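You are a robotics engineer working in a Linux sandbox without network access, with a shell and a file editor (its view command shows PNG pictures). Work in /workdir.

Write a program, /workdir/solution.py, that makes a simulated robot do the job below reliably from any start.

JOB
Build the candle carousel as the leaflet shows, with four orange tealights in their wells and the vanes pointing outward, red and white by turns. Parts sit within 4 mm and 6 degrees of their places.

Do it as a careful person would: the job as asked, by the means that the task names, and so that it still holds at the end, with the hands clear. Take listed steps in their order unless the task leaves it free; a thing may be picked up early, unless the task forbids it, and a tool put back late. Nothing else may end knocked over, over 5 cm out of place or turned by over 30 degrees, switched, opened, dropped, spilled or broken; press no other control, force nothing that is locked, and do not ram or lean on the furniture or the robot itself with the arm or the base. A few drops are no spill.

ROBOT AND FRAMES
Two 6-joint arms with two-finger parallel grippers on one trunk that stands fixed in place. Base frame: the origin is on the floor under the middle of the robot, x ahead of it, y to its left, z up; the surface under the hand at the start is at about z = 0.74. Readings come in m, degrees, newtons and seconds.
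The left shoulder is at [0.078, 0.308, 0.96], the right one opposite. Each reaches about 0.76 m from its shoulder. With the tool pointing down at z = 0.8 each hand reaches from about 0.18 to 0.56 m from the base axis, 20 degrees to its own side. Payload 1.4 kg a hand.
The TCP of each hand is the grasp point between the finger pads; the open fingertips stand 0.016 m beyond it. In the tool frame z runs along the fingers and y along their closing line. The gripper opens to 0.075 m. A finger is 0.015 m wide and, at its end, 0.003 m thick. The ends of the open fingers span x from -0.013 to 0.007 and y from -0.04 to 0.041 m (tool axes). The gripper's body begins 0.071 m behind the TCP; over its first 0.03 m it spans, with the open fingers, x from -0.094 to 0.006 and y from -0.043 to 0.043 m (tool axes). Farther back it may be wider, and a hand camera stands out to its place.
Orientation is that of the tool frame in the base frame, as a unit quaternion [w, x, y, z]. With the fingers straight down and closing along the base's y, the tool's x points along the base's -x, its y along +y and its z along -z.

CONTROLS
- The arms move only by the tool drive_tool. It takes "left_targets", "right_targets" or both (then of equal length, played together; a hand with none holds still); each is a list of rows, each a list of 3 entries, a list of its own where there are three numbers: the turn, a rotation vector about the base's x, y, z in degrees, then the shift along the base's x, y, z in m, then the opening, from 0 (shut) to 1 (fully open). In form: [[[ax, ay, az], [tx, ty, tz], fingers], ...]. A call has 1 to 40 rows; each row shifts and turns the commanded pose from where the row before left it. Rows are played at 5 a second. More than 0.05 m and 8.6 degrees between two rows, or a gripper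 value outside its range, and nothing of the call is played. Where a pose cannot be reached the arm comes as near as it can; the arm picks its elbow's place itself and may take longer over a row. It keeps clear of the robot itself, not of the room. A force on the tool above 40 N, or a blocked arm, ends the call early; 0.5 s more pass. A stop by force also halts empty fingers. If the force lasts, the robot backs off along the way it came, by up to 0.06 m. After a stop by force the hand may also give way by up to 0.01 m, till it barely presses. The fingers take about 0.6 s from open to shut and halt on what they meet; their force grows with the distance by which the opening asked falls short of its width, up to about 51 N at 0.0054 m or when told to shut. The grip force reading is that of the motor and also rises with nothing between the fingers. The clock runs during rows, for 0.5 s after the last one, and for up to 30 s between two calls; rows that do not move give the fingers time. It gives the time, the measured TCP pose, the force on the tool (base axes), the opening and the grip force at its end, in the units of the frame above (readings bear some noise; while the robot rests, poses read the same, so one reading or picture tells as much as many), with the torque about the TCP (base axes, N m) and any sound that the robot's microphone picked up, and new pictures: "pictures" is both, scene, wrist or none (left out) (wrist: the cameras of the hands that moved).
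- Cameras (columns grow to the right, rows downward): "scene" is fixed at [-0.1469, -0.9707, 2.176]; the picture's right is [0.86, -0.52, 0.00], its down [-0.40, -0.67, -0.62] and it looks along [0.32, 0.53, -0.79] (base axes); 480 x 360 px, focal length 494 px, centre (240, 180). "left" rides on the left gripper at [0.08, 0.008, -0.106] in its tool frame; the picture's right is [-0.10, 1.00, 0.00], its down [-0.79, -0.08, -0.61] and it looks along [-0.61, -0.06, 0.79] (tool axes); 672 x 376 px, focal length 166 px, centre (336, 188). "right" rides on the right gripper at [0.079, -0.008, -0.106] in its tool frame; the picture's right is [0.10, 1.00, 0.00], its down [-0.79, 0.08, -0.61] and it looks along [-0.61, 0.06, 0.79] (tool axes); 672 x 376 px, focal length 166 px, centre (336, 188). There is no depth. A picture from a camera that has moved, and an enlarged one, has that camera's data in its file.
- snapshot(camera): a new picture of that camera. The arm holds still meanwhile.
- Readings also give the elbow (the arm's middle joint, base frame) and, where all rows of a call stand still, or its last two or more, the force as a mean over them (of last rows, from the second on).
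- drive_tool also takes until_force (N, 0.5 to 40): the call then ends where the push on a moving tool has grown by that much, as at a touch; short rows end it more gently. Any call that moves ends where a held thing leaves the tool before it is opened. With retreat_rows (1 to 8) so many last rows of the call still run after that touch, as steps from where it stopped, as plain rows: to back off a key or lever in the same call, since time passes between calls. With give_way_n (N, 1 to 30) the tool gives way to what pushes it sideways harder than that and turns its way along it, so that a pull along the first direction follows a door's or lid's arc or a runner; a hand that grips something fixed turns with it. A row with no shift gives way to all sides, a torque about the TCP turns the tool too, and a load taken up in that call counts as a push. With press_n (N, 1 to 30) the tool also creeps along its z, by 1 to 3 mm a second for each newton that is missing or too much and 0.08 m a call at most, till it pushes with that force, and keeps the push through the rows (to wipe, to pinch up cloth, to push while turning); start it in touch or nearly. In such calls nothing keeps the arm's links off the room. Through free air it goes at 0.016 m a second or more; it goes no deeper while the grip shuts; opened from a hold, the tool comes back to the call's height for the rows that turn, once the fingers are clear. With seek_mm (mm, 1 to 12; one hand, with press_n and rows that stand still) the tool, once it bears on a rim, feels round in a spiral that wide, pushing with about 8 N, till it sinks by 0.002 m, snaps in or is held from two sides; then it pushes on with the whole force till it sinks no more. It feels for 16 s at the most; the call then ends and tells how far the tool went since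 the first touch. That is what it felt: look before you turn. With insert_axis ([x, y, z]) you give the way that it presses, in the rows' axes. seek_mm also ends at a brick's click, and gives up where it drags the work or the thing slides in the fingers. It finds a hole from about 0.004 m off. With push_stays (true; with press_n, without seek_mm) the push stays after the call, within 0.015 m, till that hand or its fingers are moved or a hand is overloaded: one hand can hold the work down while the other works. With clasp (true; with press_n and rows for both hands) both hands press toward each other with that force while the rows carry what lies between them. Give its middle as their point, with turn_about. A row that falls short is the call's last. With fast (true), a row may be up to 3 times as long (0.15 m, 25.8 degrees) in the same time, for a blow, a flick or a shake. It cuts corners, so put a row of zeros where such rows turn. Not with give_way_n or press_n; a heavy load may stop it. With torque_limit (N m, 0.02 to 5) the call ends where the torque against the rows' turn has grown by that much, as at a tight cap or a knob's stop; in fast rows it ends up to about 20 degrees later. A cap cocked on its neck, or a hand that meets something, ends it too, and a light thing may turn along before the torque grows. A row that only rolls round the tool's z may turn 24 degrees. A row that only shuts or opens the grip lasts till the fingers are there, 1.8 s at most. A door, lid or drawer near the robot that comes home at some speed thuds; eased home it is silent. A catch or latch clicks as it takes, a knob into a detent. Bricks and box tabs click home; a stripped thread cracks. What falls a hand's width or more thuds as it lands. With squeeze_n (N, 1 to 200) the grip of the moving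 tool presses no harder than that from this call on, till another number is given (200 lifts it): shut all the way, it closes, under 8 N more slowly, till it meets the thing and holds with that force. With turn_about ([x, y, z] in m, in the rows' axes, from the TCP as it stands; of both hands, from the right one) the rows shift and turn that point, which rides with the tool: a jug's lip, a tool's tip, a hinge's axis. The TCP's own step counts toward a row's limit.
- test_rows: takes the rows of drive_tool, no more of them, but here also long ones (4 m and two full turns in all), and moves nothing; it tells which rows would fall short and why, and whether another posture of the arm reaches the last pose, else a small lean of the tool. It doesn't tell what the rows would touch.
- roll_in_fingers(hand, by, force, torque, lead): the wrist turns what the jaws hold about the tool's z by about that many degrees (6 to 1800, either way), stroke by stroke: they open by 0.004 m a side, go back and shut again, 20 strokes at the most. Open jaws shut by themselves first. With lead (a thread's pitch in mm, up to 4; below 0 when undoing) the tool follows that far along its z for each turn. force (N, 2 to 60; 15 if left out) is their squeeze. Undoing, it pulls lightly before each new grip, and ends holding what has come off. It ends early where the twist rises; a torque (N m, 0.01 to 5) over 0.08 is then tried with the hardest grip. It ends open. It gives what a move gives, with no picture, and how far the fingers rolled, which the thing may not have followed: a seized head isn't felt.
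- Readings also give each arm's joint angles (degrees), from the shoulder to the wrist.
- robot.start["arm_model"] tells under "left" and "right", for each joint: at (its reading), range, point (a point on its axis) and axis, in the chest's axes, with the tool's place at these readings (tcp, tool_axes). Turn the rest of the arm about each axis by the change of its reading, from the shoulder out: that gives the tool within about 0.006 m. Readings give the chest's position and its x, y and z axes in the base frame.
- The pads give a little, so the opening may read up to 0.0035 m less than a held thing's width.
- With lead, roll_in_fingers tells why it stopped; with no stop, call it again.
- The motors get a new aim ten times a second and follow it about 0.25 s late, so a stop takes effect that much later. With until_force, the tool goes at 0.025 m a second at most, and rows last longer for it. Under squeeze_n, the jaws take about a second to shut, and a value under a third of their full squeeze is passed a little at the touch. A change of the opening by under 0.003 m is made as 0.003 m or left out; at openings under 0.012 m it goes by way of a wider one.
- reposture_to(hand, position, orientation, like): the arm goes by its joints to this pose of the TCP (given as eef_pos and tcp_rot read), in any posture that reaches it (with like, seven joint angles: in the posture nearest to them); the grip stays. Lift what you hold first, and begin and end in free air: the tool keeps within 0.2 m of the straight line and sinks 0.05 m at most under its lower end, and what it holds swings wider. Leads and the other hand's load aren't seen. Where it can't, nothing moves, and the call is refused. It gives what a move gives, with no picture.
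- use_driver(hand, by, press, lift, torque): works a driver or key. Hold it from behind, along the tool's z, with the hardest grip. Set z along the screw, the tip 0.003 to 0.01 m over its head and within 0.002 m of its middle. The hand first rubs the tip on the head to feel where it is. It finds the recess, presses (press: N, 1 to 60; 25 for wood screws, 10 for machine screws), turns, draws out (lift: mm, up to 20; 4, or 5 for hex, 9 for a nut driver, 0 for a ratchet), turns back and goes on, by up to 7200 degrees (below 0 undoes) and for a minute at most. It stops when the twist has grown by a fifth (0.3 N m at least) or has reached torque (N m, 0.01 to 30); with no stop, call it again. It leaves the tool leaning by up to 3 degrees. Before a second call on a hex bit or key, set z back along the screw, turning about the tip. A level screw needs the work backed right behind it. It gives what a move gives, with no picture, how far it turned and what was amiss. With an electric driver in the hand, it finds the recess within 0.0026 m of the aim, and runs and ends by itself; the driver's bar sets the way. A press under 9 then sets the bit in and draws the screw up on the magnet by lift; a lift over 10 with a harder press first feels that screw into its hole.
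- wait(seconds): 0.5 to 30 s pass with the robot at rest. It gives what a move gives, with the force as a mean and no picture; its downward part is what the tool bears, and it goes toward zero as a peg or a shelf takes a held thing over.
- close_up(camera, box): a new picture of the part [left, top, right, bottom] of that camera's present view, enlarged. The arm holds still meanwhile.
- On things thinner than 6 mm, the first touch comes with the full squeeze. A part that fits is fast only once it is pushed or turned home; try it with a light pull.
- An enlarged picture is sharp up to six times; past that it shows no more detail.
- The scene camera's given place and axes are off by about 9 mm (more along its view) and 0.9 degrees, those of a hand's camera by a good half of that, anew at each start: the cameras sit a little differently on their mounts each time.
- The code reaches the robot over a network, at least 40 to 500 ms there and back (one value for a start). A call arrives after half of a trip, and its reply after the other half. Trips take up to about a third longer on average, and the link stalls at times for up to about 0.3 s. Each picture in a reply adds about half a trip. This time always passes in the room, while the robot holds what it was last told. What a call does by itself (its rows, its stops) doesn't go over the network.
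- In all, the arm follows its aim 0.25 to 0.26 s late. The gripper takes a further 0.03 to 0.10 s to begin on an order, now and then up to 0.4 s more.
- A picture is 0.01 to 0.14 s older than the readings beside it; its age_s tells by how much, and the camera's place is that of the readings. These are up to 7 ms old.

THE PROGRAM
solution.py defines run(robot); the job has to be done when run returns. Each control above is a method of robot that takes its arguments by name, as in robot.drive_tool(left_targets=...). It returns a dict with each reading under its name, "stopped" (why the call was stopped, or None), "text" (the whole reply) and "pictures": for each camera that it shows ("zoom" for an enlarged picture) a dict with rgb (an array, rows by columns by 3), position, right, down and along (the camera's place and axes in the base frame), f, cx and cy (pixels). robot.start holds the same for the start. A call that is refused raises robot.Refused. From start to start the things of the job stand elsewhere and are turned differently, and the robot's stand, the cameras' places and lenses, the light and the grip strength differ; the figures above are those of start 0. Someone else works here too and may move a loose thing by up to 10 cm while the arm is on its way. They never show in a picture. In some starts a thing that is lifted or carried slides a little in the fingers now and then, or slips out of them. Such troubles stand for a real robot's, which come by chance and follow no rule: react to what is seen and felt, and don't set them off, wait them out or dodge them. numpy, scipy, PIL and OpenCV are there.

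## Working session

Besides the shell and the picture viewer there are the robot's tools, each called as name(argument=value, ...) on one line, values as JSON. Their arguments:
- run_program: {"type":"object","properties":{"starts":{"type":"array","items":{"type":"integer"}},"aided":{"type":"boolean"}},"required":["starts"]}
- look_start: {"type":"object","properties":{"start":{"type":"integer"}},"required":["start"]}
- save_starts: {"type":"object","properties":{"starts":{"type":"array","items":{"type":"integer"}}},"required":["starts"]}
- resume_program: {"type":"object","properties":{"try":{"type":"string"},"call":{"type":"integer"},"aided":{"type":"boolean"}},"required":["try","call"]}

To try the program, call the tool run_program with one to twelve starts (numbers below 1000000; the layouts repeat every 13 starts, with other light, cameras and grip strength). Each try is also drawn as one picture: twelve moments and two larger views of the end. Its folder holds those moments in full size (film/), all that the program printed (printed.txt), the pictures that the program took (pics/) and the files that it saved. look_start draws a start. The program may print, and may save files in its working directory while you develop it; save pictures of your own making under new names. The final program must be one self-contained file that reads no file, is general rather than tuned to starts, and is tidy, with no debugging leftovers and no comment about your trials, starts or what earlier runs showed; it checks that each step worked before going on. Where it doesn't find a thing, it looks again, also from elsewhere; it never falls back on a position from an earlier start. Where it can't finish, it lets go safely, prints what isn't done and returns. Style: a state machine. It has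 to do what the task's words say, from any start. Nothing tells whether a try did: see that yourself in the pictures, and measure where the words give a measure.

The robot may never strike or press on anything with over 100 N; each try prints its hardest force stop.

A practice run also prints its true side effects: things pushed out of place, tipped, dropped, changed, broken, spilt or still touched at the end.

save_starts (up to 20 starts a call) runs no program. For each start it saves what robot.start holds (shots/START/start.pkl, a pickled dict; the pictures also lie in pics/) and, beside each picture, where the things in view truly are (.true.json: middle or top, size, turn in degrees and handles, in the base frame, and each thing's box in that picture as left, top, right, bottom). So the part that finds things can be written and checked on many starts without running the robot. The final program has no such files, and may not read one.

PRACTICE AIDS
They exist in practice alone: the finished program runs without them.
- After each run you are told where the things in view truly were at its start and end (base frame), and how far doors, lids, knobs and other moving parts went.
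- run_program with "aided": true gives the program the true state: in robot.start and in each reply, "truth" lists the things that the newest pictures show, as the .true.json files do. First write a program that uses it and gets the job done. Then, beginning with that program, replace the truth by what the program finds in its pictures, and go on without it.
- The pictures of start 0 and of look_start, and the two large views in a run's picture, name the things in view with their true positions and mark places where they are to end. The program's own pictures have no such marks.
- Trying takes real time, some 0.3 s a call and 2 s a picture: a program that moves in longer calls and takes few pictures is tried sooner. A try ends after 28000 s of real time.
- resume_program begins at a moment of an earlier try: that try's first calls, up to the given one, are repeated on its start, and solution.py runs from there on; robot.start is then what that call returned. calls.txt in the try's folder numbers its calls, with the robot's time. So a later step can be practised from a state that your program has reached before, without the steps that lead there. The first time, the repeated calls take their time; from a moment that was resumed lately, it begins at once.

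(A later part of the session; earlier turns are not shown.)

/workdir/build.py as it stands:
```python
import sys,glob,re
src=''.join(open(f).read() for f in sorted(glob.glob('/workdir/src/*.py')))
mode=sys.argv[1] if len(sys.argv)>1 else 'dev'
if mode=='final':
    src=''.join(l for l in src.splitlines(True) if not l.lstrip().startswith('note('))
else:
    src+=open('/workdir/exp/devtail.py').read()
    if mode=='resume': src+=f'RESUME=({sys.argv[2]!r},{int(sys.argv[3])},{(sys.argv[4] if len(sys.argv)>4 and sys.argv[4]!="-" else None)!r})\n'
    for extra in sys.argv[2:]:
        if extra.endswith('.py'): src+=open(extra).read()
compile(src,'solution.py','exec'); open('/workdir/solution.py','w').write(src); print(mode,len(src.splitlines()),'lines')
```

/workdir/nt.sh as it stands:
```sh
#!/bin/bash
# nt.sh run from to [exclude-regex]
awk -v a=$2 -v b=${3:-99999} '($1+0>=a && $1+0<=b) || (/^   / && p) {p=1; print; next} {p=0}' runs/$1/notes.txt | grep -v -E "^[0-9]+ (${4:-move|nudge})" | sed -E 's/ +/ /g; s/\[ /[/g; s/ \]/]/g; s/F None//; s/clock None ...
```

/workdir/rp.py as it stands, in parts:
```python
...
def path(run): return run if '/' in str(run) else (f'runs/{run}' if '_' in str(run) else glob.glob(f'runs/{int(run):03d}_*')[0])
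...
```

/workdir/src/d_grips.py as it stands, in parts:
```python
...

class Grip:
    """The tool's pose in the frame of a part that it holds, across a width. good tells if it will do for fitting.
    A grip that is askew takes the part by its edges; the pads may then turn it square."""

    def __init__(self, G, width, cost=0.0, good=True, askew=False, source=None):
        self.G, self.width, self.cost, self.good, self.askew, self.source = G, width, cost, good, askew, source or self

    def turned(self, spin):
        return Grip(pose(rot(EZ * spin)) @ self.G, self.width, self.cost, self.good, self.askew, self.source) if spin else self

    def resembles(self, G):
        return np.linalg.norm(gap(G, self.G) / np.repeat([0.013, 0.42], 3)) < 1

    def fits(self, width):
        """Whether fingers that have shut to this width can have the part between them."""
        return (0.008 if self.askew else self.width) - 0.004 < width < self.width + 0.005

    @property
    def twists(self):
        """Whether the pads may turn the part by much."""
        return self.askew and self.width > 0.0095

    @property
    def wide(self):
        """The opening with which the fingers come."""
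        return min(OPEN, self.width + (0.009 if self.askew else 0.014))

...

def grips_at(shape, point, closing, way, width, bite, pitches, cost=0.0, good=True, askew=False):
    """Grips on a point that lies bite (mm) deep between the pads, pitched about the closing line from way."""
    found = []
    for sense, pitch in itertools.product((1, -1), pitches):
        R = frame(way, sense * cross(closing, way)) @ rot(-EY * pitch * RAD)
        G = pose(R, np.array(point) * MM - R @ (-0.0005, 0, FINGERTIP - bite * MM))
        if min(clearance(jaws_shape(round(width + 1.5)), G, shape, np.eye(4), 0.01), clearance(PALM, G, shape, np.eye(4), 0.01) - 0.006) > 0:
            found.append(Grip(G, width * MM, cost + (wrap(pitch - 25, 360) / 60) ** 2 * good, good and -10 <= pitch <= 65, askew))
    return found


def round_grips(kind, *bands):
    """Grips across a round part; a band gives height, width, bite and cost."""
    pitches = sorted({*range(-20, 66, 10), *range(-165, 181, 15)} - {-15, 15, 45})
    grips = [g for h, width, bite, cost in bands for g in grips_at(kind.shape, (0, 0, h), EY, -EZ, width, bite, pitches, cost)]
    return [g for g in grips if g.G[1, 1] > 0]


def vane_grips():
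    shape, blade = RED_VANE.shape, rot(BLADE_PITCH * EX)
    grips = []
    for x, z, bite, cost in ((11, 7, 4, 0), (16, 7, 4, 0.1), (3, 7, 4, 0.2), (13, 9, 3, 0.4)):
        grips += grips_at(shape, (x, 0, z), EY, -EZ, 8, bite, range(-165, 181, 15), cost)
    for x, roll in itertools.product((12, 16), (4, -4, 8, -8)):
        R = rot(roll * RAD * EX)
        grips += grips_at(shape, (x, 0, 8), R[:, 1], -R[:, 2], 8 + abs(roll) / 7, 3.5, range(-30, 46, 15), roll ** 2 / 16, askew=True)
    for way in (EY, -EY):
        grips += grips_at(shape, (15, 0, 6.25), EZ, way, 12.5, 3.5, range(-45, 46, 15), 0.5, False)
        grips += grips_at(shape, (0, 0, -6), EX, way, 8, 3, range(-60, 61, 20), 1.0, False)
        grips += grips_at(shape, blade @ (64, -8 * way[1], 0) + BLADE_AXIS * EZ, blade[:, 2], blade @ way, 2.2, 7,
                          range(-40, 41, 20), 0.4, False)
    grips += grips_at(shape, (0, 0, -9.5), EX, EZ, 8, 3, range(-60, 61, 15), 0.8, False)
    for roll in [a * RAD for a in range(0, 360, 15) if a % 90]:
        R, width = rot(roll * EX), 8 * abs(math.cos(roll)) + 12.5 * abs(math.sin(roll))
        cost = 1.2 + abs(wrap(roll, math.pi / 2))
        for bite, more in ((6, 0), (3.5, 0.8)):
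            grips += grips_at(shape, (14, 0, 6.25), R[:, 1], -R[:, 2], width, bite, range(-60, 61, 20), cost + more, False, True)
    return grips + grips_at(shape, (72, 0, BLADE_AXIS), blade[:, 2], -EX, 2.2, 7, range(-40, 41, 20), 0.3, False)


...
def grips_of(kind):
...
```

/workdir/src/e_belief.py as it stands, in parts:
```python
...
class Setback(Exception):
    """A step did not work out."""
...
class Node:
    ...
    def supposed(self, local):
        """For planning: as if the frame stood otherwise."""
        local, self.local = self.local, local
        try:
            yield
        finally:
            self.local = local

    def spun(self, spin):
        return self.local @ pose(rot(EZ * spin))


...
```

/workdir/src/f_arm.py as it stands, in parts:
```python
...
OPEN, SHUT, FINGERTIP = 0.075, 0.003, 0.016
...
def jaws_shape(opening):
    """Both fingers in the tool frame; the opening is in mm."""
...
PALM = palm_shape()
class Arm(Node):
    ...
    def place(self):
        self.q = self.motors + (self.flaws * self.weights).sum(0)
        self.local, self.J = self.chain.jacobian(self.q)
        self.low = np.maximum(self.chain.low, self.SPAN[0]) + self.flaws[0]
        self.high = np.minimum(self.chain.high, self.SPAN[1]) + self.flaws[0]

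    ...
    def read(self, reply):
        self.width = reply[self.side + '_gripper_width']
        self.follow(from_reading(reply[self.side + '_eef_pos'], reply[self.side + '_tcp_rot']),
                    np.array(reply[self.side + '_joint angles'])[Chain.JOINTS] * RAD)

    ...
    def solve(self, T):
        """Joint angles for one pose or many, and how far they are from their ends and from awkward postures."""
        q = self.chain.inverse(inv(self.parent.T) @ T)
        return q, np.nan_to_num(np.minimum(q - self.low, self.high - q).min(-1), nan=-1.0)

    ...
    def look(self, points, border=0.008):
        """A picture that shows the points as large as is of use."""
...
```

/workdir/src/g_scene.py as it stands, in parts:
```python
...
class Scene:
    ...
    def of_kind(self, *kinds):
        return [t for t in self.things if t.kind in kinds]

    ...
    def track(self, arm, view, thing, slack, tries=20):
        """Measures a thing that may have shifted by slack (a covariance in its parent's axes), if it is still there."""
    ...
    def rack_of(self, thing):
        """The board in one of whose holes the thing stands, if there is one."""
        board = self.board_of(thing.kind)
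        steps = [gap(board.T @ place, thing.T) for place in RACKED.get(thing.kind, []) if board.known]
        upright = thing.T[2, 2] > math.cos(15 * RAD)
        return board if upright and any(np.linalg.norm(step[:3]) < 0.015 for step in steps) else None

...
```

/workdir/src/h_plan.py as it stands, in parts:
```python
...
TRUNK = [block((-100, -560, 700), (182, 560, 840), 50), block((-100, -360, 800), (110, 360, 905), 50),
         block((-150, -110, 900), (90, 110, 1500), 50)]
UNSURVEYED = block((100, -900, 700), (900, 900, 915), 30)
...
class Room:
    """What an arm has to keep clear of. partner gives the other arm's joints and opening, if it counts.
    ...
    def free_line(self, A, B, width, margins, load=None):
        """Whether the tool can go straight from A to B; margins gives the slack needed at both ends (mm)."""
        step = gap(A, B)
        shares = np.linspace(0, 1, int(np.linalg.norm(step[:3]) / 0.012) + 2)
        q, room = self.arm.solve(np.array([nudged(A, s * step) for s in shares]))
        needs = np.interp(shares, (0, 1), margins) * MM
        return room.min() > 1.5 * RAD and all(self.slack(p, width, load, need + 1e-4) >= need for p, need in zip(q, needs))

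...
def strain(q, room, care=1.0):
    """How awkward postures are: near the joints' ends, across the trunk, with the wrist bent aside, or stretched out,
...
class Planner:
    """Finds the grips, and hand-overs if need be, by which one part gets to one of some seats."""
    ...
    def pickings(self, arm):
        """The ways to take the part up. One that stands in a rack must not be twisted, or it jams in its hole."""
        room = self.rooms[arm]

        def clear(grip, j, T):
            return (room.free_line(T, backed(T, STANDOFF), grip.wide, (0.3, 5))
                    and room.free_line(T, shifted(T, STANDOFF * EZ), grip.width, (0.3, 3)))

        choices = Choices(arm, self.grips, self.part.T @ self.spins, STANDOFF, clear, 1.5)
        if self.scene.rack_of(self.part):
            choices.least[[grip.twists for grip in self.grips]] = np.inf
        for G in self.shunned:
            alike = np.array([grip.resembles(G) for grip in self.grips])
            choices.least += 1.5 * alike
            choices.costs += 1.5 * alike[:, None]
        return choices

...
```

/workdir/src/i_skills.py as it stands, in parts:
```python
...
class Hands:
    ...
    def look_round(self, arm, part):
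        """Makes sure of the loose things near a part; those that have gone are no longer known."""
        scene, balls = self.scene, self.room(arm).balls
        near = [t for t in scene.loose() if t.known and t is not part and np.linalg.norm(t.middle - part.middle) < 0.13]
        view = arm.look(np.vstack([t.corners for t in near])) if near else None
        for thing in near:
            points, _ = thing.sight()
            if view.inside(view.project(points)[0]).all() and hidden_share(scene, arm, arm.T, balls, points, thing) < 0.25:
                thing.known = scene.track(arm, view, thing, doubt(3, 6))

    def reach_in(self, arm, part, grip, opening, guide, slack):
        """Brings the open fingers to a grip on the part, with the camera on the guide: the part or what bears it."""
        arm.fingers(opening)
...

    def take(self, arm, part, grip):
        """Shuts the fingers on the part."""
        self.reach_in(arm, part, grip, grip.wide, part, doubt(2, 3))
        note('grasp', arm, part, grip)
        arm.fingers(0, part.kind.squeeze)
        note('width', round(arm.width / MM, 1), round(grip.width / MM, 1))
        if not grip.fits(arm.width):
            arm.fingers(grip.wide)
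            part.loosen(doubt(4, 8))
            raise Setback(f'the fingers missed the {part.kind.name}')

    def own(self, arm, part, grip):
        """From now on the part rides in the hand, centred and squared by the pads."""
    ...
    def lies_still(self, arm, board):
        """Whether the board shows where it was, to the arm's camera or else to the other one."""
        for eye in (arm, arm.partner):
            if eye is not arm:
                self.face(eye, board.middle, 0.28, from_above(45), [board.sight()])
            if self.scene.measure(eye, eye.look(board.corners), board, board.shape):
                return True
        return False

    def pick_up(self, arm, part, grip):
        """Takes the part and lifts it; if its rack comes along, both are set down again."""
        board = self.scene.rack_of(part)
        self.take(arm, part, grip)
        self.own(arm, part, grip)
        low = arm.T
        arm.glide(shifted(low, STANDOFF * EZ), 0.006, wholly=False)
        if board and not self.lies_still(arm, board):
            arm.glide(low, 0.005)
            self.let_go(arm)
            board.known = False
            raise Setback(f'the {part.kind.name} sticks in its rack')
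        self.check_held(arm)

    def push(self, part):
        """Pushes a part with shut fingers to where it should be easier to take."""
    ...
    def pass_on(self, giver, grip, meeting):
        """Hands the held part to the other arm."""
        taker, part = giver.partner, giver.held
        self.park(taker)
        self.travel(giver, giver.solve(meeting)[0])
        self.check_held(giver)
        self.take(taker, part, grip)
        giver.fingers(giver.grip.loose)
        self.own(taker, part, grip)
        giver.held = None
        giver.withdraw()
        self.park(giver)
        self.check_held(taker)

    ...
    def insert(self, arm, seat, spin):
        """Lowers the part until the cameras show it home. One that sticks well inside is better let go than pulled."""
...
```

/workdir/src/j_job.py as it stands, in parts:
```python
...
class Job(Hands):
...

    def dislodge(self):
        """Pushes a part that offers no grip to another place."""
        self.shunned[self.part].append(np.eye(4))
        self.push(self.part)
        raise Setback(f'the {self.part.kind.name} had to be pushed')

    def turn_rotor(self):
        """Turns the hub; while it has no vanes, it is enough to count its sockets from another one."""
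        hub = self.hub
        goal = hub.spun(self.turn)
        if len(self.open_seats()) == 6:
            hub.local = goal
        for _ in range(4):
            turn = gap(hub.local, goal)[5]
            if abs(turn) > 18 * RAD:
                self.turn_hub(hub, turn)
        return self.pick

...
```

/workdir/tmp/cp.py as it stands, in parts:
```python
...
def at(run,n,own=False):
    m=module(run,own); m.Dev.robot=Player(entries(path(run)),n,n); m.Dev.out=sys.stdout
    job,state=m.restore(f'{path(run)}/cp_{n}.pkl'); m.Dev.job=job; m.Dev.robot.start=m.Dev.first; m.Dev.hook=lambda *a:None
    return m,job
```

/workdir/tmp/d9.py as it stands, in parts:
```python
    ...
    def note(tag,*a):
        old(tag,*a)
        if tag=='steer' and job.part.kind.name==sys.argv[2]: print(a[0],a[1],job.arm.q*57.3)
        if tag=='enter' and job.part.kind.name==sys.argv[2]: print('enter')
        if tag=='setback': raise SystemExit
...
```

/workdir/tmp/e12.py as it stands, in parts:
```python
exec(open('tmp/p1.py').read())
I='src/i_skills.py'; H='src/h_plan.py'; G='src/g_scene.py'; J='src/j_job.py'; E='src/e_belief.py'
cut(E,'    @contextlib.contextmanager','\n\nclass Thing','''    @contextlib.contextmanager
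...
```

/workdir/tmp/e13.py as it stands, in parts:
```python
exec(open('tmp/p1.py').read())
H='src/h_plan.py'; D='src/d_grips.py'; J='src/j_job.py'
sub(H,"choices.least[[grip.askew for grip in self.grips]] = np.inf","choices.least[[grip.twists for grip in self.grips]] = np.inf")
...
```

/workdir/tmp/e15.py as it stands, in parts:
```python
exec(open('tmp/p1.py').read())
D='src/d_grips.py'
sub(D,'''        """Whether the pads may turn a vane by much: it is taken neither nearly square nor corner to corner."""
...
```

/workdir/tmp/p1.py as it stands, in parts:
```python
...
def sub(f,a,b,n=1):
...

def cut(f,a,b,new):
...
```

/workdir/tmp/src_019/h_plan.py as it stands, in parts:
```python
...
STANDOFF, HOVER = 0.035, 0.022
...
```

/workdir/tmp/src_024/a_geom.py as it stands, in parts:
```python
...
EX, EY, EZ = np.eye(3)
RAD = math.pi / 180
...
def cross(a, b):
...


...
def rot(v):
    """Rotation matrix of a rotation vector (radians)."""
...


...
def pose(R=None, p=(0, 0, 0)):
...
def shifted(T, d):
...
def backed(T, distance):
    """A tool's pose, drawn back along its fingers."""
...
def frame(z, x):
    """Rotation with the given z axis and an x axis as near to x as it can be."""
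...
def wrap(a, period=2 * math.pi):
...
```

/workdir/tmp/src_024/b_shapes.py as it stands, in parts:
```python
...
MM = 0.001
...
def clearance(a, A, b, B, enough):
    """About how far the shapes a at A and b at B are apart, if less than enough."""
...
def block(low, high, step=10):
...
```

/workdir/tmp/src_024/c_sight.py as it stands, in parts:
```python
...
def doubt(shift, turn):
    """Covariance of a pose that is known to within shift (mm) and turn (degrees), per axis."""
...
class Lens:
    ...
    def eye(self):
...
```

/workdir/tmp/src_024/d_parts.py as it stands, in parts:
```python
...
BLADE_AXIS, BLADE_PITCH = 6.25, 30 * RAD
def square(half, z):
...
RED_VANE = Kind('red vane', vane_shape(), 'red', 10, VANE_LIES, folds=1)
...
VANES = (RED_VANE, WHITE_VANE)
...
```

```bash
cd /workdir && cat > tmp/e1.py <<'EOF'
exec(open('tmp/p1.py').read())
sub('src/d_grips.py',"return (0.008 if self.askew else self.width) - 0.004 < width < self.width + 0.005","return 0.96 * (0.008 if self.askew else self.width) - 0.0037 < width < self.width + 0.005")
sub('src/h_plan.py',"block((-150, -110, 900), (90, 110, 1500), 50)]","block((-150, -100, 900), (126, 100, 1500), 50)]")
sub('src/d_grips.py',"""    return grips + grips_at(shape, (72, 0, BLADE_AXIS), blade[:, 2], -EX""","""    grips += grips_at(shape, (72, 0, BLADE_AXIS), blade[:, 1], -blade[:, 2], 44, 3.5, range(-30, 31, 15), 2.5, False)
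    return grips + grips_at(shape, (72, 0, BLADE_AXIS), blade[:, 2], -EX""")
sub('src/d_grips.py',"(0.009 if self.askew else 0.014))","(0.014 if self.roomy else 0.009))") if 0 else None
EOF
cat tmp/p1.py; ./py tmp/e1.py; ./py build.py dev
cat > tmp/d17.py <<'EOF'
import sys,time; sys.path.insert(0,'/workdir/tmp')
from cp import *
np.set_printoptions(precision=1,suppress=True,linewidth=200)
rng=np.random.default_rng(0)
for run in sys.argv[1:]:
  n=int([l.split()[0] for l in open(path(run)+'/notes.txt') if 'state CHOOSE hub' in l][-1])
  m,job=at(run,n); sc=job.scene; m.note=lambda *a:None
  vanes=sc.of_kind(*m.VANES); racked=[t for t in vanes if t.known and sc.rack_of(t)]
  far=sorted(racked,key=lambda t:-t.T[0,3])[:2]
  for t in far:
    saved=[(v,v.local,v.parent,v.known) for v in vanes]
    out=[]
    for spin in (0,20,40):
      for v,seat in zip([v for v in vanes if v is not t],job.steps[4]):
        v.parent=job.hub; v.local=seat.local; v.known=True
      with job.hub.supposed(job.hub.spun((spin+rng.integers(6)*60)*m.RAD)):
        res=[]
        for margin in (5,2.5):
          best={}
          for a in sc.arms:
            room=m.Room(sc,a,skip=t)
            for g in m.grips_of(t.kind):
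              if g.twists: continue
              T=t.T@g.G
              c=max(m.strain(*a.solve(T),1.5),m.strain(*a.solve(m.shifted(T,m.STANDOFF*m.EZ)),1.5))+g.cost
              k='b' if g.width>0.03 else 'r'
              wide=g.width+0.009 if k=='b' else g.wide
              if c<best.get(k,np.inf) and room.free_line(T,m.backed(T,m.STANDOFF),wide,(0.3,margin)) and room.free_line(T,m.shifted(T,m.STANDOFF*m.EZ),g.width,(0.3,3)): best[k]=c
          res.append(f"r{best.get('r',np.inf):.1f} b{best.get('b',np.inf):.1f}")
        out.append(' / '.join(res))
    for v,l,p,k in saved: v.local,v.parent,v.known=l,p,k
    print(run,t.T[:2,3]*1e3,' | '.join(out),flush=True)
EOF
./py tmp/d17.py 027_start13 026_start1 027_start15 027_start16 027_start17 026_start5 026_start6 024_start7 027_start21 026_start9 027_start23 027_start24 027_start25
```

```text
import re
def sub(f,a,b,n=1):
    s=open(f).read(); assert s.count(a)>=1,(f,a); assert n!=1 or s.count(a)==1,(f,a,s.count(a)); open(f,'w').write(s.replace(a,b))

def cut(f,a,b,new):
    s=open(f).read(); assert s.count(a)==1,(f,a,s.count(a)); i=s.index(a); j=s.index(b,i) if b else len(s); open(f,'w').write(s[:i]+new+s[j:])
dev 2741 lines
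027_start13 [ 553.46 -345.61] r1.4 b2.8 / r1.4 b2.8 | r1.4 b2.8 / r1.4 b2.8 | r1.4 b2.8 / r1.4 b2.8
027_start13 [ 478.23 -231.46] r0.7 b2.8 / r0.7 b2.8 | r0.7 b2.8 / r0.7 b2.8 | r0.7 b2.8 / r0.7 b2.8
026_start1 [ 452.   -260.24] r0.4 b2.8 / r0.4 b2.8 | r0.4 b2.8 / r0.4 b2.8 | r0.4 b2.8 / r0.4 b2.8
026_start1 [ 451.03 -370.23] r0.4 b2.8 / r0.4 b2.8 | r0.4 b2.8 / r0.4 b2.8 | r0.4 b2.8 / r0.4 b2.8
027_start15 [ 531.28 -260.07] r0.4 b2.8 / r0.4 b2.8 | r0.4 b2.8 / r0.4 b2.8 | r0.4 b2.8 / r0.4 b2.8
027_start15 [ 449.78 -150.1 ] r0.9 b2.8 / r0.9 b2.8 | r0.5 b2.8 / r0.5 b2.8 | r1.1 b2.8 / r1.1 b2.8
027_start16 [ 582.92 -151.4 ] r3.4 b2.8 / r3.4 b2.8 | r3.4 b2.8 / r3.4 b2.8 | r3.4 b2.8 / r3.4 b2.8
027_start16 [581.86 -38.41] r4.1 b2.7 / r2.7 b2.7 | r4.1 b2.7 / r2.7 b2.7 | r4.1 b2.7 / r2.7 b2.7
027_start17 [ 543.66 -158.63] r0.9 b2.8 / r0.9 b2.8 | r0.9 b2.8 / r0.9 b2.8 | r0.9 b2.8 / r0.9 b2.8
027_start17 [ 464.21 -159.45] r0.3 b2.8 / r0.3 b2.8 | r0.3 b2.8 / r0.3 b2.8 | r0.3 b2.8 / r0.3 b2.8
026_start5 [ 554.46 -247.84] r1.3 b2.8 / r1.3 b2.8 | r1.3 b2.8 / r1.3 b2.8 | r1.3 b2.8 / r1.3 b2.8
026_start5 [ 551.82 -136.68] r1.0 b2.8 / r1.0 b2.8 | r1.0 b2.8 / r1.0 b2.8 | r1.0 b2.8 / r1.0 b2.8
026_start6 [ 492.32 -267.15] r0.5 b2.8 / r0.5 b2.8 | r0.5 b2.8 / r0.5 b2.8 | r0.5 b2.8 / r0.5 b2.8
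026_start6 [ 412.92 -153.47] r0.5 b2.8 / r0.5 b2.8 | r0.5 b2.8 / r0.5 b2.8 | r0.3 b2.8 / r0.3 b2.8
024_start7 [ 582.21 -267.43] r2.6 b2.8 / r2.6 b2.8 | r2.6 b2.8 / r2.6 b2.8 | r2.6 b2.8 / r2.6 b2.8
024_start7 [ 503.69 -154.97] r0.6 b2.8 / r0.6 b2.8 | r0.6 b2.8 / r0.6 b2.8 | r0.6 b2.8 / r0.6 b2.8
027_start21 [ 536.46 -187.54] r0.6 b2.8 / r0.6 b2.8 | r0.6 b2.8 / r0.6 b2.8 | r0.6 b2.8 / r0.6 b2.8
027_start21 [ 457.17 -192.11] r0.4 b2.8 / r0.4 b2.8 | r0.4 b2.8 / r0.4 b2.8 | r0.4 b2.8 / r0.4 b2.8
026_start9 [ 537.88 -293.47] r0.5 b2.9 / r0.5 b2.9 | r0.5 b2.9 / r0.5 b2.9 | r0.5 b2.9 / r0.5 b2.9
026_start9 [ 465.46 -177.03] r0.9 b2.8 / r0.9 b2.8 | r0.5 b2.8 / r0.5 b2.8 | r0.5 b2.8 / r0.5 b2.8
027_start23 [ 482.62 -254.15] r0.4 b2.8 / r0.4 b2.8 | r0.4 b2.8 / r0.4 b2.8 | r0.4 b2.8 / r0.4 b2.8
027_start23 [ 410.7 -139.7] r0.3 b2.8 / r0.3 b2.8 | r0.3 b2.8 / r0.3 b2.8 | r0.3 b2.8 / r0.3 b2.8
027_start24 [ 589.81 -267.16] r3.3 b2.8 / r3.3 b2.8 | r3.3 b2.8 / r3.3 b2.8 | r3.3 b2.8 / r3.3 b2.8
027_start24 [ 510.5  -154.16] r0.4 b2.8 / r0.4 b2.8 | r0.4 b2.8 / r0.4 b2.8 | r0.4 b2.8 / r0.4 b2.8
027_start25 [ 589.89 -372.52] r2.7 b2.8 / r2.7 b2.8 | r2.7 b2.8 / r2.7 b2.8 | r2.7 b2.8 / r2.7 b2.8
027_start25 [ 512.37 -260.93] r1.0 b2.8 / r1.0 b2.8 | r0.4 b2.8 / r0.4 b2.8 | r0.6 b2.8 / r0.6 b2.8
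```

```bash
cd /workdir && head -20 src/a_geom.py && cat > tmp/e2.py <<'EOF'
exec(open('tmp/p1.py').read())
f='src/d_grips.py'
cut(f,'class Grip:','    def resembles','''class Grip:
    """The tool's pose in the frame of a part that it holds, across a width. good tells if it will do for fitting.
    A grip that is askew takes the part by its edges; the pads may then turn it square. A snug one is made with
    the fingers opened less than usual."""

    good, askew, snug = True, False, False

    def __init__(self, G, width, cost=0.0, **traits):
        self.G, self.width, self.cost, self.source = G, width, cost, self
        vars(self).update(traits)

    def turned(self, spin):
        return Grip(**{**vars(self), 'G': pose(rot(EZ * spin)) @ self.G}) if spin else self

''')
sub(f,"(0.009 if self.askew else 0.014))","(0.009 if self.askew or self.snug else 0.014))")
cut(f,'def grips_at','def round_grips','''def grips_at(shape, point, closing, way, width, bite, pitches, cost=0.0, good=True, **traits):
    """Grips on a point that lies bite (mm) deep between the pads, pitched about the closing line from way."""
    found, fingers = [], jaws_shape(round(width + 1.5))
    for sense, pitch in itertools.product((1, -1), pitches):
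        R = frame(way, sense * cross(closing, way)) @ rot(-EY * pitch * RAD)
        G = pose(R, np.array(point) * MM - R @ (-0.0005, 0, FINGERTIP - bite * MM))
        if clearance(fingers, G, shape, np.eye(4), 0.01) > 0 and clearance(PALM, G, shape, np.eye(4), 0.01) > 0.006:
            more = (wrap(pitch - 25, 360) / 60) ** 2 * good
            found.append(Grip(G, width * MM, cost + more, good=good and -10 <= pitch <= 65, **traits))
    return found


''')
sub(f,"cost + more, False, True)","cost + more, False, askew=True)")
sub(f,"44, 3.5, range(-30, 31, 15), 2.5, False)","44, 3.5, range(-30, 31, 15), 2.5, False, snug=True)")
f='src/i_skills.py'
sub(f,'''    def take(self, arm, part, grip):
        """Shuts the fingers on the part."""''','''    def take(self, arm, part, grip, squeeze):
        """Shuts the fingers on the part."""''')
sub(f,"""        arm.fingers(0, part.kind.squeeze)
        note('width'""","""        arm.fingers(0, squeeze)
        note('width'""")
sub(f,"self.take(taker, part, grip)","self.take(taker, part, grip, part.kind.squeeze)")
cut(f,"    def pick_up(","        self.own(arm, part, grip)\n        low",'''    def pick_up(self, arm, part, grip):
        """Takes the part and lifts it. Out of a rack it is drawn with a light grip, which does not wedge it
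        in its hole; if the rack comes along all the same, both are set down again."""
        board = self.scene.rack_of(part)
        self.take(arm, part, grip, 8 if board else part.kind.squeeze)
''')
sub(f,"""sticks in its rack')
""","""sticks in its rack')
        if board:
            arm.fingers(0, part.kind.squeeze)
""")
sub(f,"""                thing.known = scene.track(arm, view, thing, doubt(3, 6))
""","""                thing.known = scene.track(arm, view, thing, doubt(3, 6))
        if board := scene.rack_of(part):
            scene.track(arm, arm.look(board.corners), board, doubt((8, 8, 0.1), (0.05, 0.05, 3)))
""")
sub(f,'"""Makes sure of the loose things near a part; those that have gone are no longer known."""','"""Makes sure of a part\'s rack and of the loose things near it; those that have gone are no longer known."""')
f='src/h_plan.py'
sub(f,"""        room = self.rooms[arm]

        def clear(grip, j, T):
            return (room.free_line(T, backed(T, STANDOFF), grip.wide, (0.3, 5))""","""        room, margins = self.rooms[arm], (0.3, 2.5 if self.shunned else 5)

        def clear(grip, j, T):
            return (room.free_line(T, backed(T, STANDOFF), grip.wide, margins)""")
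f='src/j_job.py'
cut(f,'    def dislodge(','    def turn_rotor','''    def dislodge(self):
        """A part that offers no grip is first left for later; then it is pushed to another place."""
        self.shunned[self.part].append(np.eye(4))
        if len(self.shunned[self.part]) > 1:
            self.push(self.part)
        raise Setback(f'the {self.part.kind.name} offers no grip where it lies')

''')
EOF
./py tmp/e2.py; grep -n "Grip(" src/*.py; ./py -c "import sys; print(sys.version)"; ls runs/027_start16/cp_6[0-9]*
```

```text
"""Builds the candle carousel with two arms, guided by the hand cameras."""
import contextlib
import functools
import heapq
import itertools
import math

import cv2
import numpy as np
from scipy import ndimage
from scipy.linalg import block_diag
from scipy.spatial import ConvexHull
from scipy.spatial.transform import Rotation

# ---------------------------------------------------------------- geometry

EX, EY, EZ = np.eye(3)
RAD = math.pi / 180
RANDOM = np.random.default_rng(0)

src/d_grips.py:17:        return Grip(**{**vars(self), 'G': pose(rot(EZ * spin)) @ self.G}) if spin else self
src/d_grips.py:50:            found.append(Grip(G, width * MM, cost + more, good=good and -10 <= pitch <= 65, **traits))
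src/i_skills.py:208:        self.reach_in(arm, part, Grip(inv(part.T) @ A, SHUT), SHUT, part, doubt(2, 3))
src/j_job.py:203:        held = Grip(inv(part.local), min(arm.grip.width, arm.width + 0.003), good=arm.grip.good or square)
3.13.15 (main, Aug  5 2026, 12:25:43) [GCC 15.3.0]
runs/027_start16/cp_601.pkl
runs/027_start16/cp_616.pkl
runs/027_start16/cp_629.pkl
runs/027_start16/cp_654.pkl
runs/027_start16/cp_656.pkl
runs/027_start16/cp_66.pkl
runs/027_start16/cp_662.pkl
runs/027_start16/cp_666.pkl
runs/027_start16/cp_671.pkl
runs/027_start16/cp_685.pkl
runs/027_start16/cp_699.pkl
```

```bash
cd /workdir && grep -n "state CHOOSE" runs/027_start16/notes.txt | cut -c1-60 | sed -n 8,14p; cat > exp/blade.py <<'EOF'

for _g in grips_of(RED_VANE):
    if _g.snug: _g.cost = -1.0
_pickings = Planner.pickings
def _only_blade(self, arm):
    c = _pickings(self, arm)
    if self.part.kind in VANES and self.scene.rack_of(self.part) and not self.shunned:
        c.least[[not g.snug for g in self.grips]] = np.inf
    return c
Planner.pickings = _only_blade
EOF
```

```text
731:388 state CHOOSE hub clock None real 830 cpu 36
854:455 state CHOOSE white vane clock None real 967 cpu 43
943:507 state CHOOSE white vane clock None real 1104 cpu 50
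1059:582 state CHOOSE red vane clock None real 1331 cpu 61
1174:656 state CHOOSE red vane clock None real 1530 cpu 73
1193:666 state CHOOSE red vane clock None real 1561 cpu 77
1334:761 state CHOOSE white vane clock None real 1835 cpu 88
```

```bash
cd /workdir && sed -i 's/_g.cost = -1.0/_g.cost = 0.0/' exp/blade.py && ./py build.py resume 027_start16 455 - exp/blade.py
```

```text
resume 2763 lines
```

resume_program(try="027_start16", call=455, aided=true)

```text
start 16: the program ran to its end; ended at 1834 s after 564 calls; force stops 0; side effects: none; picture: runs/028_start16/film.png
truly, at the start (base frame, m): carousel base middle [0.541, 0.082, 0.753], turned -92.0 degrees; spindle middle [0.606, 0.465, 0.826], turned -94.0 degrees; wooden tree middle [0.51, 0.298, 0.787], turned 170.0 degrees; vane hub middle [0.391, 0.317, 0.764], turned 51.0 degrees; finial middle [0.601, 0.396, 0.786], turned -94.0 degrees; orange tealight middle [0.436, 0.522, 0.753], turned -52.0 degrees; orange tealight middle [0.366, 0.454, 0.753], turned -93.0 degrees; orange tealight middle [0.497, 0.47, 0.756], turned -12.0 degrees; orange tealight middle [0.548, 0.405, 0.756], turned 50.0 degrees; red vane middle [0.378, -0.052, 0.756], turned -22.0 degrees; white vane middle [0.506, -0.086, 0.756], turned -8.0 degrees; red vane middle [0.509, -0.193, 0.765], turned -89.0 degrees; white vane middle [0.429, -0.195, 0.765], turned -89.0 degrees; red vane middle [0.587, -0.08, 0.765], turned -89.0 degrees; white vane middle [0.589, -0.192, 0.765], turned -89.0 degrees; vane board middle [0.504, -0.139, 0.752], turned -89.0 degrees
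truly, at the end (base frame, m): carousel base middle [0.541, 0.082, 0.753], turned -92.0 degrees; spindle middle [0.542, 0.083, 0.821], turned -123.0 degrees; wooden tree middle [0.541, 0.082, 0.804], turned 159.0 degrees; vane hub middle [0.543, 0.084, 0.894], turned 95.0 degrees; finial middle [0.544, 0.085, 0.924], turned -135.0 degrees; orange tealight middle [0.592, 0.129, 0.767], turned -129.0 degrees; orange tealight middle [0.588, 0.03, 0.767], turned 125.0 degrees; orange tealight middle [0.488, 0.034, 0.767], turned -64.0 degrees; orange tealight middle [0.492, 0.134, 0.767], turned 11.0 degrees; red vane middle [0.594, 0.119, 0.908], turned 34.0 degrees; white vane middle [0.599, 0.058, 0.91], turned -26.0 degrees; red vane middle [0.488, 0.111, 0.91], turned 155.0 degrees; white vane middle [0.538, 0.146, 0.909], turned 95.0 degrees; red vane middle [0.548, 0.023, 0.911], turned -86.0 degrees; white vane middle [0.492, 0.05, 0.912], turned -145.0 degrees; spindle board middle [0.507, 0.394, 0.755], turned -94.0 degrees
SETBACK 609 the right arm was stopped: stopped in row 10 (right hand): the held thing left the tool; the commanded pose is now the measured one
SETBACK 709 the white vane offers no grip where it lies
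SETBACK 845 the white vane sticks in its rack
The carousel is built.
```

```bash
cd /workdir && W=190 ./nt.sh 028_start16 455 1100 "before|nudge|move|measure|steer|inspect|settle|things|track|enter|pushed|seated|rotor|find" | grep -v "^ " | grep -v "LOCATE\|CHECK\|CHOOSE\|state PLAN" | cut -c1-175 | head -70
```

```text
461 plan white vane 0 0.82 30
461 state TURN_ROTOR white vane  real 771 cpu 4
461 fork right 30 30
473 state PICK white vane  real 807 cpu 5
481 grasp left white vane err(tool) [0.92 0.08 0.21 -0.3 -0.43 0.11] q [37.91 49.35 97.93 -11.58 86.22 49.19] G [2.16 0. 15.13] [0.71 0. -0.71]
482 width 7.4 8.0
484 state CARRY white vane  real 833 cpu 6
484 carry 1.04 fit
484 state FIT white vane  real 833 cpu 6
519 plan red vane 2 3.91 0
519 state PICK red vane  real 916 cpu 16
528 grasp left red vane err(tool) [-0.47 -0.59 0.52 0.33 -0.24 0.2] q [48.85 43.96 93.17 28.24 92.95 27.05] G [7.41 0. 18.46] [0.26 0. -0.97]
529 width 7.4 8.0
531 state CARRY red vane  real 944 cpu 17
531 carry 4.18 hand over
540 grasp right red vane err(tool) [-0.56 -0.39 0.21 -0.1 0.19 -0.09] q [18.84 7.22 94.61 54.68 79.45 -34.9] G [79.22 4.68 8.95] [-0.77 -0.56 -0.32]
541 width 2.0 2.2
545 state CARRY red vane  real 989 cpu 18
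545 carry 2.38 hand over
553 grasp left red vane err(tool) [-0.17 0.64 0.36 0.06 -0.18 -0.07] q [43.45 1.22 145.03 -48.38 73.32 -73.36] G [2.16 0. 15.13] [0.71 0. -0.71]
554 width 7.4 8.0
558 state CARRY red vane  real 1031 cpu 18
558 carry 0.03 fit
558 state FIT red vane  real 1031 cpu 18
594 plan red vane 2 4.85 0
594 state PICK red vane  real 1108 cpu 26
600 grasp right red vane err(tool) [-0.33 -0.73 0.21 -0.02 0.07 -0.07] q [18.14 34.08 118.5 -2.26 96.84 -74.31] G [72.5 -6.25 17.08] [0. 0.5 -0.87]
601 width 42.9 44.0
607 state CARRY red vane  real 1141 cpu 27
607 carry 5.07 hand over
609 setback the right arm was stopped: stopped in row 10 (right hand): the held thing left the tool; the commanded pose is now the measured one
609 state RECOVER red vane clock 1061.1 real 1154 cpu 27
622 plan red vane 2 5.22 0
622 state PICK red vane  real 1185 cpu 34
629 grasp right red vane err(tool) [0.45 -0.87 0.39 0.15 -0.2 0.03] q [23.97 47.25 93.09 5.55 90.5 -62.65] G [75.72 -5.97 16.59] [-0.26 0.48 -0.84]
630 width 42.9 44.0
634 state CARRY red vane  real 1209 cpu 34
634 carry 5.08 hand over
644 grasp left red vane err(tool) [-0.44 -0.05 -0.37 -0.26 -0.16 -0.15] q [41.99 27.12 132.93 -49.82 96.89 -3.06] G [0. -11.01 -16.43] [0. 0.87 0.5]
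645 width 7.0 8.0
649 state CARRY red vane  real 1249 cpu 34
649 carry 3.05 hand over
659 grasp right red vane err(tool) [0.67 -0.51 0.42 0.18 -0.13 -0.07] q [12.97 -6.96 103.85 40.55 70.33 19.19] G [22.55 0. 17.84] [-0.71 0. -0.71]
660 width 7.0 8.0
664 state CARRY red vane  real 1291 cpu 35
664 carry 0.66 fit
664 state FIT red vane  real 1291 cpu 35
709 state DISLODGE white vane  real 1365 cpu 40
709 setback the white vane offers no grip where it lies
709 state RECOVER white vane  real 1365 cpu 40
719 plan red vane 2 5.96 90
719 state TURN_ROTOR red vane  real 1391 cpu 47
719 fork left 90 90
733 state PICK red vane  real 1458 cpu 48
740 grasp left red vane err(tool) [-0.07 -0.42 -0.5 0.07 0.53 -0.11] q [41.39 72.74 42.58 32.35 58.32 -49.16] G [2.81 -1.18 16.4] [0.71 0.1 -0.7]
741 width 8.6 9.1
745 state CARRY red vane  real 1486 cpu 49
745 carry 7.45 hand over
754 grasp right red vane err(tool) [-0.5 -0.2 0.04 0.19 -0.05 -0.19] q [23.71 22.71 89.22 58.29 76.16 -39.16] G [67.55 14.1 14.39] [-0.34 -0.81 -0.47]
755 width 2.0 2.2
759 state CARRY red vane  real 1530 cpu 50
759 carry 5.38 hand over
769 grasp left red vane err(tool) [0.27 -0.9 0.3 0.04 0.08 0.63] q [37.49 17.26 120.87 -29.27 90.99 43.78] G [18.68 -1.47 18.47] [-0.5 0.12 -0.86]
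770 width 8.2 9.1
774 state CARRY red vane  real 1570 cpu 51
774 carry 0.26 fit
774 state FIT red vane  real 1570 cpu 51
817 plan white vane 2 6.13 -30
817 state TURN_ROTOR white vane  real 1647 cpu 57
817 fork left -30 -30
```

```bash
cd /workdir && W=190 ./nt.sh 028_start16 601 610 "before|nudge|move"; W=190 ./nt.sh 028_start16 630 640 "before|nudge|move"; W=190 ./nt.sh 028_start16 826 880 "before|nudge|move|steer|inspect|settle|things|track|enter|pushed|seated|rotor|find" | grep -v "^ " | head -40
```

```text
601 width 42.9 44.0
603 measure right vane board NO sup 0.43 shown 2.15 sur -1.0 r 0.24 [0.51 0.04 0.76 0.09 -0.09 -0.11]
605 measure left vane board ok sup 0.56 shown 6.57 sur 0.4 r 0.34 [-0.43 -0.1 0.88 -0.06 0.03 0.06]
607 measure right red vane ok sup 0.93 shown 1.17 sur 9.5 r 0.17 [4.82 -0.69 -11.24 -8.75 -0.2 -3.82]
607 state CARRY red vane  real 1141 cpu 27
607 carry 5.07 hand over
609 setback the right arm was stopped: stopped in row 10 (right hand): the held thing left the tool; the commanded pose is now the measured one
609 state RECOVER red vane clock 1061.1 real 1154 cpu 27
630 width 42.9 44.0
632 measure right vane board ok sup 0.89 shown 4.02 sur 3.1 r 0.17 [-1.28 1.09 -1.32 -0.02 -0.01 -0.42]
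634 measure right red vane ok sup 0.96 shown 1.15 sur 2.8 r 0.18 [1.51 1.02 -2.68 -0.7 0.1 -0.43]
634 state CARRY red vane  real 1209 cpu 34
634 carry 5.08 hand over
636 measure right red vane ok sup 0.98 shown 1.15 sur 2.1 r 0.18 [0.65 1.16 -0.48 0.18 -0.02 -0.]
639 measure left red vane ok sup 0.98 shown 1.30 sur 1.6 r 0.19 [0.73 -0.1 1.63 -0.15 0.29 0.18]
828 measure left hub ok sup 0.88 shown 1.01 sur 2.2 r 0.24 [-2.56 -2.82 -1.85 0.29 0.74 -3.39]
828 state PICK white vane  real 1685 cpu 59
832 measure right white vane ok sup 0.95 shown 1.10 sur 0.7 r 0.20 [1.01 -0.35 0.36 -0.07 -0.28 -0.29]
834 measure right white vane ok sup 0.99 shown 1.10 sur 5.6 r 0.19 [-0.42 0.92 -0.37 -0.06 0.04 -0.07]
837 grasp right white vane err(tool) [0.35 -0.28 -0.11 0.04 0.3 0.26] q [17.36 42.22 102.62 6.73 100.41 -67.38] G [72.5 -6.25 17.08] [0. 0.5 -0.87]
838 width 43.3 44.0
840 measure right vane board NO sup 0.54 shown 3.35 sur -1.0 r 0.23 [-0.64 -0.02 -0.57 0.17 0.15 -0.49]
842 measure left vane board NO sup 0.54 shown 6.95 sur -1.0 r 0.30 [-0. -0.97 2.48 -0.16 -0.17 0.06]
845 setback the white vane sticks in its rack
845 state RECOVER white vane clock 1538.8 real 1732 cpu 60
849 measure right hub ok sup 0.96 shown 0.93 sur 2.3 r 0.26 [-2.27 3.06 -3.39 0.01 -0.51 1.16]
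849 state CHOOSE white vane  real 1741 cpu 61
852 measure right base ok sup 0.76 shown 3.00 sur 2.6 r 0.63 [-1.1 -0.85 -1.94 -0.03 0.17 0.01]
852 measure right leaflet ok sup 0.72 shown 3.09 sur 1.9 r 0.63 [-0.43 -0.01 -0.16 -0.12 -0. 0.24]
852 measure right spindle board NO sup 0.00 shown 0.00 sur -1.0 r 0.90 [0. 0. 0. 0. 0. 0.]
852 state LOCATE white vane  real 1754 cpu 63
854 measure right white vane ok sup 0.99 shown 1.12 sur 0.0 r 0.17 [-0. -0.05 -0.06 -0.11 0.02 -0.01]
856 measure right white vane ok sup 0.87 shown 1.06 sur 1.7 r 0.21 [-0.25 0.88 -1.06 0.44 -0.04 -0.08]
857 measure right vane board ok sup 0.97 shown 4.78 sur 3.2 r 0.20 [-0.86 -2.28 -0.15 -0.2 0.11 -0.17]
857 state PLAN white vane  real 1766 cpu 66
857 plan white vane 2 6.93 0
857 state PICK white vane  real 1768 cpu 68
860 measure right white vane ok sup 1.00 shown 0.95 sur 1.8 r 0.17 [-1.45 -1.47 -2.31 -0.18 0.35 -0.03]
862 measure right white vane ok sup 1.00 shown 0.95 sur 0.4 r 0.15 [-0.52 -0.05 -0.49 -0.09 0.07 0.06]
867 grasp right white vane err(tool) [0.26 -0.95 0.83 0.28 -0.61 0.13] q [13.59 62.55 52.99 59.22 74.03 -65.64] G [19.59 0. 18.46] [-0.26 0. -0.97]
868 width 7.4 8.0
870 measure right vane board ok sup 0.96 shown 5.07 sur 3.5 r 0.23 [-1. 0.56 0.45 0.21 -0.09 0.11]
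872 measure right white vane ok sup 0.97 shown 0.80 sur 0.4 r 0.14 [0.09 0.05 -0. -1.58 0.19 -0.06]
872 state CARRY white vane  real 1799 cpu 68
872 carry 5.41 hand over
874 measure right white vane ok sup 0.92 shown 0.80 sur 3.8 r 0.14 [0.74 0.31 0.5 0.18 -0.13 -0.71]
877 measure left white vane ok sup 0.92 shown 0.91 sur 1.7 r 0.19 [0.91 1.82 -0.13 -0.09 0.04 0.48]
879 measure left white vane ok sup 0.92 shown 0.94 sur 0.7 r 0.17 [0.53 -0.06 0.13 -0.04 -0.14 0.21]
```

```bash
cd /workdir && cat > tmp/e3.py <<'EOF'
exec(open('tmp/p1.py').read())
sub('src/d_grips.py',"range(-30, 31, 15), 2.5, False, snug=True)","range(-30, 31, 15), 7, False, snug=True)")
f='src/h_plan.py'
cut(f,"        room, margins = self.rooms[arm], (0.3, 2.5","        def clear(grip, j, T):\n            return (room.free_line(T, backed(T, STANDOFF), grip.wide, margins)","""        room, racked = self.rooms[arm], self.scene.rack_of(self.part)
        margins = (0.3, 2.5 if racked or self.shunned else 5)

""")
sub(f,"        if self.scene.rack_of(self.part):\n            choices","        if racked:\n            choices")
sub('src/i_skills.py',"eye.look(board.corners), board, board.shape):","eye.look(board.corners), board, board.shape, 0.68):")
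EOF
./py tmp/e3.py; cat src/a_geom.py | sed -n 20,200p; cat src/e_belief.py
```

```text
def unit(v):
    v = np.asarray(v, float)
    return v / (np.linalg.norm(v, axis=-1, keepdims=True) + 1e-12)


def cross(a, b):
    return np.array([a[1] * b[2] - a[2] * b[1], a[2] * b[0] - a[0] * b[2], a[0] * b[1] - a[1] * b[0]])


def skew(v):
    return np.array([[0, -v[2], v[1]], [v[2], 0, -v[0]], [-v[1], v[0], 0]], float)


def rot(v):
    """Rotation matrix of a rotation vector (radians)."""
    return cv2.Rodrigues(np.asarray(v, float).reshape(3, 1))[0]


def rotvec(R):
    w = np.array([R[2, 1] - R[1, 2], R[0, 2] - R[2, 0], R[1, 0] - R[0, 1]]) / 2
    s, c = math.sqrt(w @ w), (R[0, 0] + R[1, 1] + R[2, 2] - 1) / 2
    if c < -0.9:
        return Rotation.from_matrix(R).as_rotvec()
    return w if s < 1e-9 else w * (math.atan2(s, c) / s)


def pose(R=None, p=(0, 0, 0)):
    T = np.eye(4)
    if R is not None:
        T[:3, :3] = R
    T[:3, 3] = p
    return T


def inv(T):
    return pose(T[:3, :3].T, -T[:3, :3].T @ T[:3, 3])


def apply(T, P):
    return np.asarray(P) @ T[:3, :3].T + T[:3, 3]


def shifted(T, d):
    T = np.array(T)
    T[..., :3, 3] += d
    return T


def backed(T, distance):
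    """A tool's pose, drawn back along its fingers."""
    return shifted(T, -distance * T[..., :3, 2])


def poses(R, p):
    T = np.tile(np.eye(4), (len(R), 1, 1))
    T[:, :3, :3], T[:, :3, 3] = R, p
    return T


def nudged(T, x):
    """T shifted by x[:3] and turned about its own origin by x[3:], both in the outer frame."""
    return pose(rot(x[3:6]) @ T[:3, :3], T[:3, 3] + x[:3])


def gap(A, B):
    """The step that nudges A onto B."""
    return np.r_[B[:3, 3] - A[:3, 3], rotvec(B[:3, :3] @ A[:3, :3].T)]


def carry(arm):
    """How a nudge of a frame moves a point at the end of that arm."""
    M = np.eye(6)
    M[:3, 3:] = -skew(arm)
    return M


def turn_about(point, v):
    R = rot(v)
    return pose(R, point - R @ point)


def angle(a, b):
    return math.atan2(np.linalg.norm(cross(a, b)), np.dot(a, b))


def swing(a, b):
    """Smallest rotation vector that takes direction a to direction b."""
    return unit(cross(a, b)) * angle(a, b)


def frame(z, x):
    """Rotation with the given z axis and an x axis as near to x as it can be."""
    z = unit(z)
    y = cross(z, x)
    y = unit(y if np.linalg.norm(y) > 1e-6 else cross(z, [0.3, 0.8, 0.5]))
    return np.column_stack([cross(y, z), y, z])


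def heading(a):
    return np.array([math.cos(a), math.sin(a), 0.0])


def wrap(a, period=2 * math.pi):
    return (a + period / 2) % period - period / 2


def from_reading(p, q):
    return pose(Rotation.from_quat([q[1], q[2], q[3], q[0]]).as_matrix(), p)


class Chain:
    """Kinematics of one arm, from the robot's own description of it."""

    JOINTS = [0, 1, 3, 4, 5, 6]

    def __init__(self, model, chest):
        M, self.points, self.axes = np.eye(4), [], []
        for j in self.JOINTS:
            p, a = np.array(model['point'][j]), unit(model['axis'][j])
            self.points.append(apply(chest @ M, p))
            self.axes.append(unit((chest @ M)[:3, :3] @ a))
            M = M @ turn_about(p, -model['at'][j] * RAD * a)
        axes = np.array(model['tool_axes']).T
        self.tool = chest @ M @ pose(frame(axes[:, 2], axes[:, 0]), model['tcp'])
        self.low, self.high = np.array(model['range'])[self.JOINTS].T * RAD
        self.skews = [(skew(a), skew(a) @ skew(a)) for a in self.axes]

    def links(self, q):
        """The tool's pose, and each joint's point and axis."""
        R, t, P, A = np.eye(3), np.zeros(3), np.empty((6, 3)), np.empty((6, 3))
        for j, (K, K2) in enumerate(self.skews):
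            P[j], A[j] = R @ self.points[j] + t, R @ self.axes[j]
            R = R + R @ (math.sin(q[j]) * K + (1 - math.cos(q[j])) * K2)
            t = P[j] - R @ self.points[j]
        return pose(R, t) @ self.tool, P, A

    def forward(self, q):
        return self.links(q)[0]

    def jacobian(self, q):
        T, P, A = self.links(q)
        return T, np.vstack([np.cross(A, T[:3, 3] - P).T, A.T])

    def inverse(self, T):
        """The joint angles (elbow up) for one pose or an array of them; not a number where out of reach."""
        root, shoulder, elbow, wrist, _, roll = self.points
        hand, x, y, z = self.axes[0][2], T[..., :3, 0], T[..., :3, 1], T[..., :3, 2]
        centre = (T @ inv(self.tool) @ [roll[0], root[1], roll[2], 1])[..., :3] - root
        turn = np.arctan2(centre[..., 1], centre[..., 0])
        c, s = np.cos(turn), np.sin(turn)

        def ahead(v):
            return v[..., 0] * c + v[..., 1] * s

        pitch, link = np.arctan2(ahead(z), z[..., 2]), roll[2] - wrist[2]
        r = ahead(centre) - (shoulder[0] - root[0]) - link * np.sin(pitch)
        h = centre[..., 2] - (shoulder[2] - root[2]) - link * np.cos(pitch)
        upper, fore = elbow[2] - shoulder[2], np.linalg.norm(wrist - elbow)
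        fold = (r * r + h * h - upper ** 2 - fore ** 2) / (2 * upper * fore)
        bend = np.arccos(np.where(np.abs(fold) < 1, fold, np.nan))
        lift = np.arctan2(r, h) - np.arctan2(fore * np.sin(bend), upper + fore * fold)
        bend = bend - math.atan2(wrist[0] - elbow[0], wrist[2] - elbow[2])
        aside = np.arccos(np.clip((z[..., 1] * c - z[..., 0] * s) * hand, -1, 1))
        spin = np.arctan2(*[ahead(v) * np.cos(pitch) - v[..., 2] * np.sin(pitch) for v in (y, x)])
        return np.stack([turn * hand, lift, bend, wrap(pitch - lift - bend), aside, -hand * spin], -1)


# ---------------------------------------------------------------- what is known, and how well

class Setback(Exception):
    """A step did not work out."""


class Vanished(Setback):
    """A thing is not to be seen where it should be."""


class Belief:
    """One Kalman filter over the flaws of both arms and the poses of all things."""

    def __init__(self):
        self.P, self.members = np.zeros((0, 0)), []

    def enrol(self, member, covariance):
        n = len(self.P)
        self.P = block_diag(self.P, covariance)
        self.members.append(member)
        return slice(n, len(self.P))

    def correct(self, H, values, noise):
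        PH = self.P @ H.T
        gain = PH @ np.linalg.inv(H @ PH + noise)
        self.P = self.P - gain @ PH.T
        self.P = (self.P + self.P.T) / 2
        for member in self.members:
            member.absorb(gain[member.slot] @ values)

    def fade(self, slot, keep, covariance):
        """Keeps only that share of what is known of the slot, and adds new doubt."""
        self.P[slot] *= np.reshape(keep, (-1, 1))
        self.P[:, slot] *= keep
        self.P[slot, slot] += covariance


class Node:
    """A frame that rides on a parent frame, or stands in the room if it has none."""

    def __init__(self, belief, local, parent, covariance):
        self.belief, self.local, self.parent = belief, local, parent
        self.slot = belief.enrol(self, covariance)

    @property
    def T(self):
        return self.parent.T @ self.local if self.parent else self.local

    def absorb(self, step):
        self.local = nudged(self.local, step)

    def own_jacobian(self):
        return np.eye(6)

    def jacobian(self, point):
        """How the filter's state shifts this frame at a point of the room, and turns it."""
        J = self.parent.jacobian(point) if self.parent else np.zeros((6, len(self.belief.P)))
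        J[:, self.slot] += carry(point - self.T[:3, 3]) @ self.axes() @ self.own_jacobian()
        return J

    def axes(self):
        return np.kron(np.eye(2), self.parent.T[:3, :3] if self.parent else np.eye(3))

    def against(self, other):
        """The jacobian of this frame as seen from another."""
        point = self.T[:3, 3]
        return self.jacobian(point) - (other.jacobian(point) if other else 0)

    def attach(self, parent):
        """From now on the frame rides on that parent."""
        T, J, M = self.T, self.against(parent), np.eye(len(self.belief.P))
        self.parent, self.local = parent, inv(parent.T) @ T if parent else T
        M[self.slot] = self.axes().T @ J
        self.belief.P = M @ self.belief.P @ M.T

    def reset(self, local, parent, covariance):
        self.local, self.parent = local, parent
        self.belief.fade(self.slot, 0.0, covariance)

    def loosen(self, covariance):
        self.belief.fade(self.slot, 1.0, covariance)

    @contextlib.contextmanager
    def supposed(self, local):
        """For planning: as if the frame stood otherwise."""
        local, self.local = self.local, local
        try:
            yield
        finally:
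            self.local = local

    def spun(self, spin):
        return self.local @ pose(rot(EZ * spin))


class Thing(Node):
    """One thing of the job. seat is its place once it has been put there."""

    def __init__(self, belief, kind):
        super().__init__(belief, np.eye(4), None, doubt(1, 1))
        self.kind, self.shape = kind, kind.shape
        self.known, self.seat = False, None

    @property
    def middle(self):
        return apply(self.T, self.shape.middle)

    @property
    def corners(self):
        return apply(self.T, self.shape.corners)

    def sight(self, point=None, radius=0.05):
        """Points that stand for the thing (near a point) when a view of it is planned, and the thing."""
        P = apply(self.T, np.vstack([self.shape.skin, self.shape.rows[::3, :3]]))
        P = P if point is None else P[np.linalg.norm(P - point, axis=1) < radius]
        return P[RANDOM.permutation(len(P))[:60]], self
```

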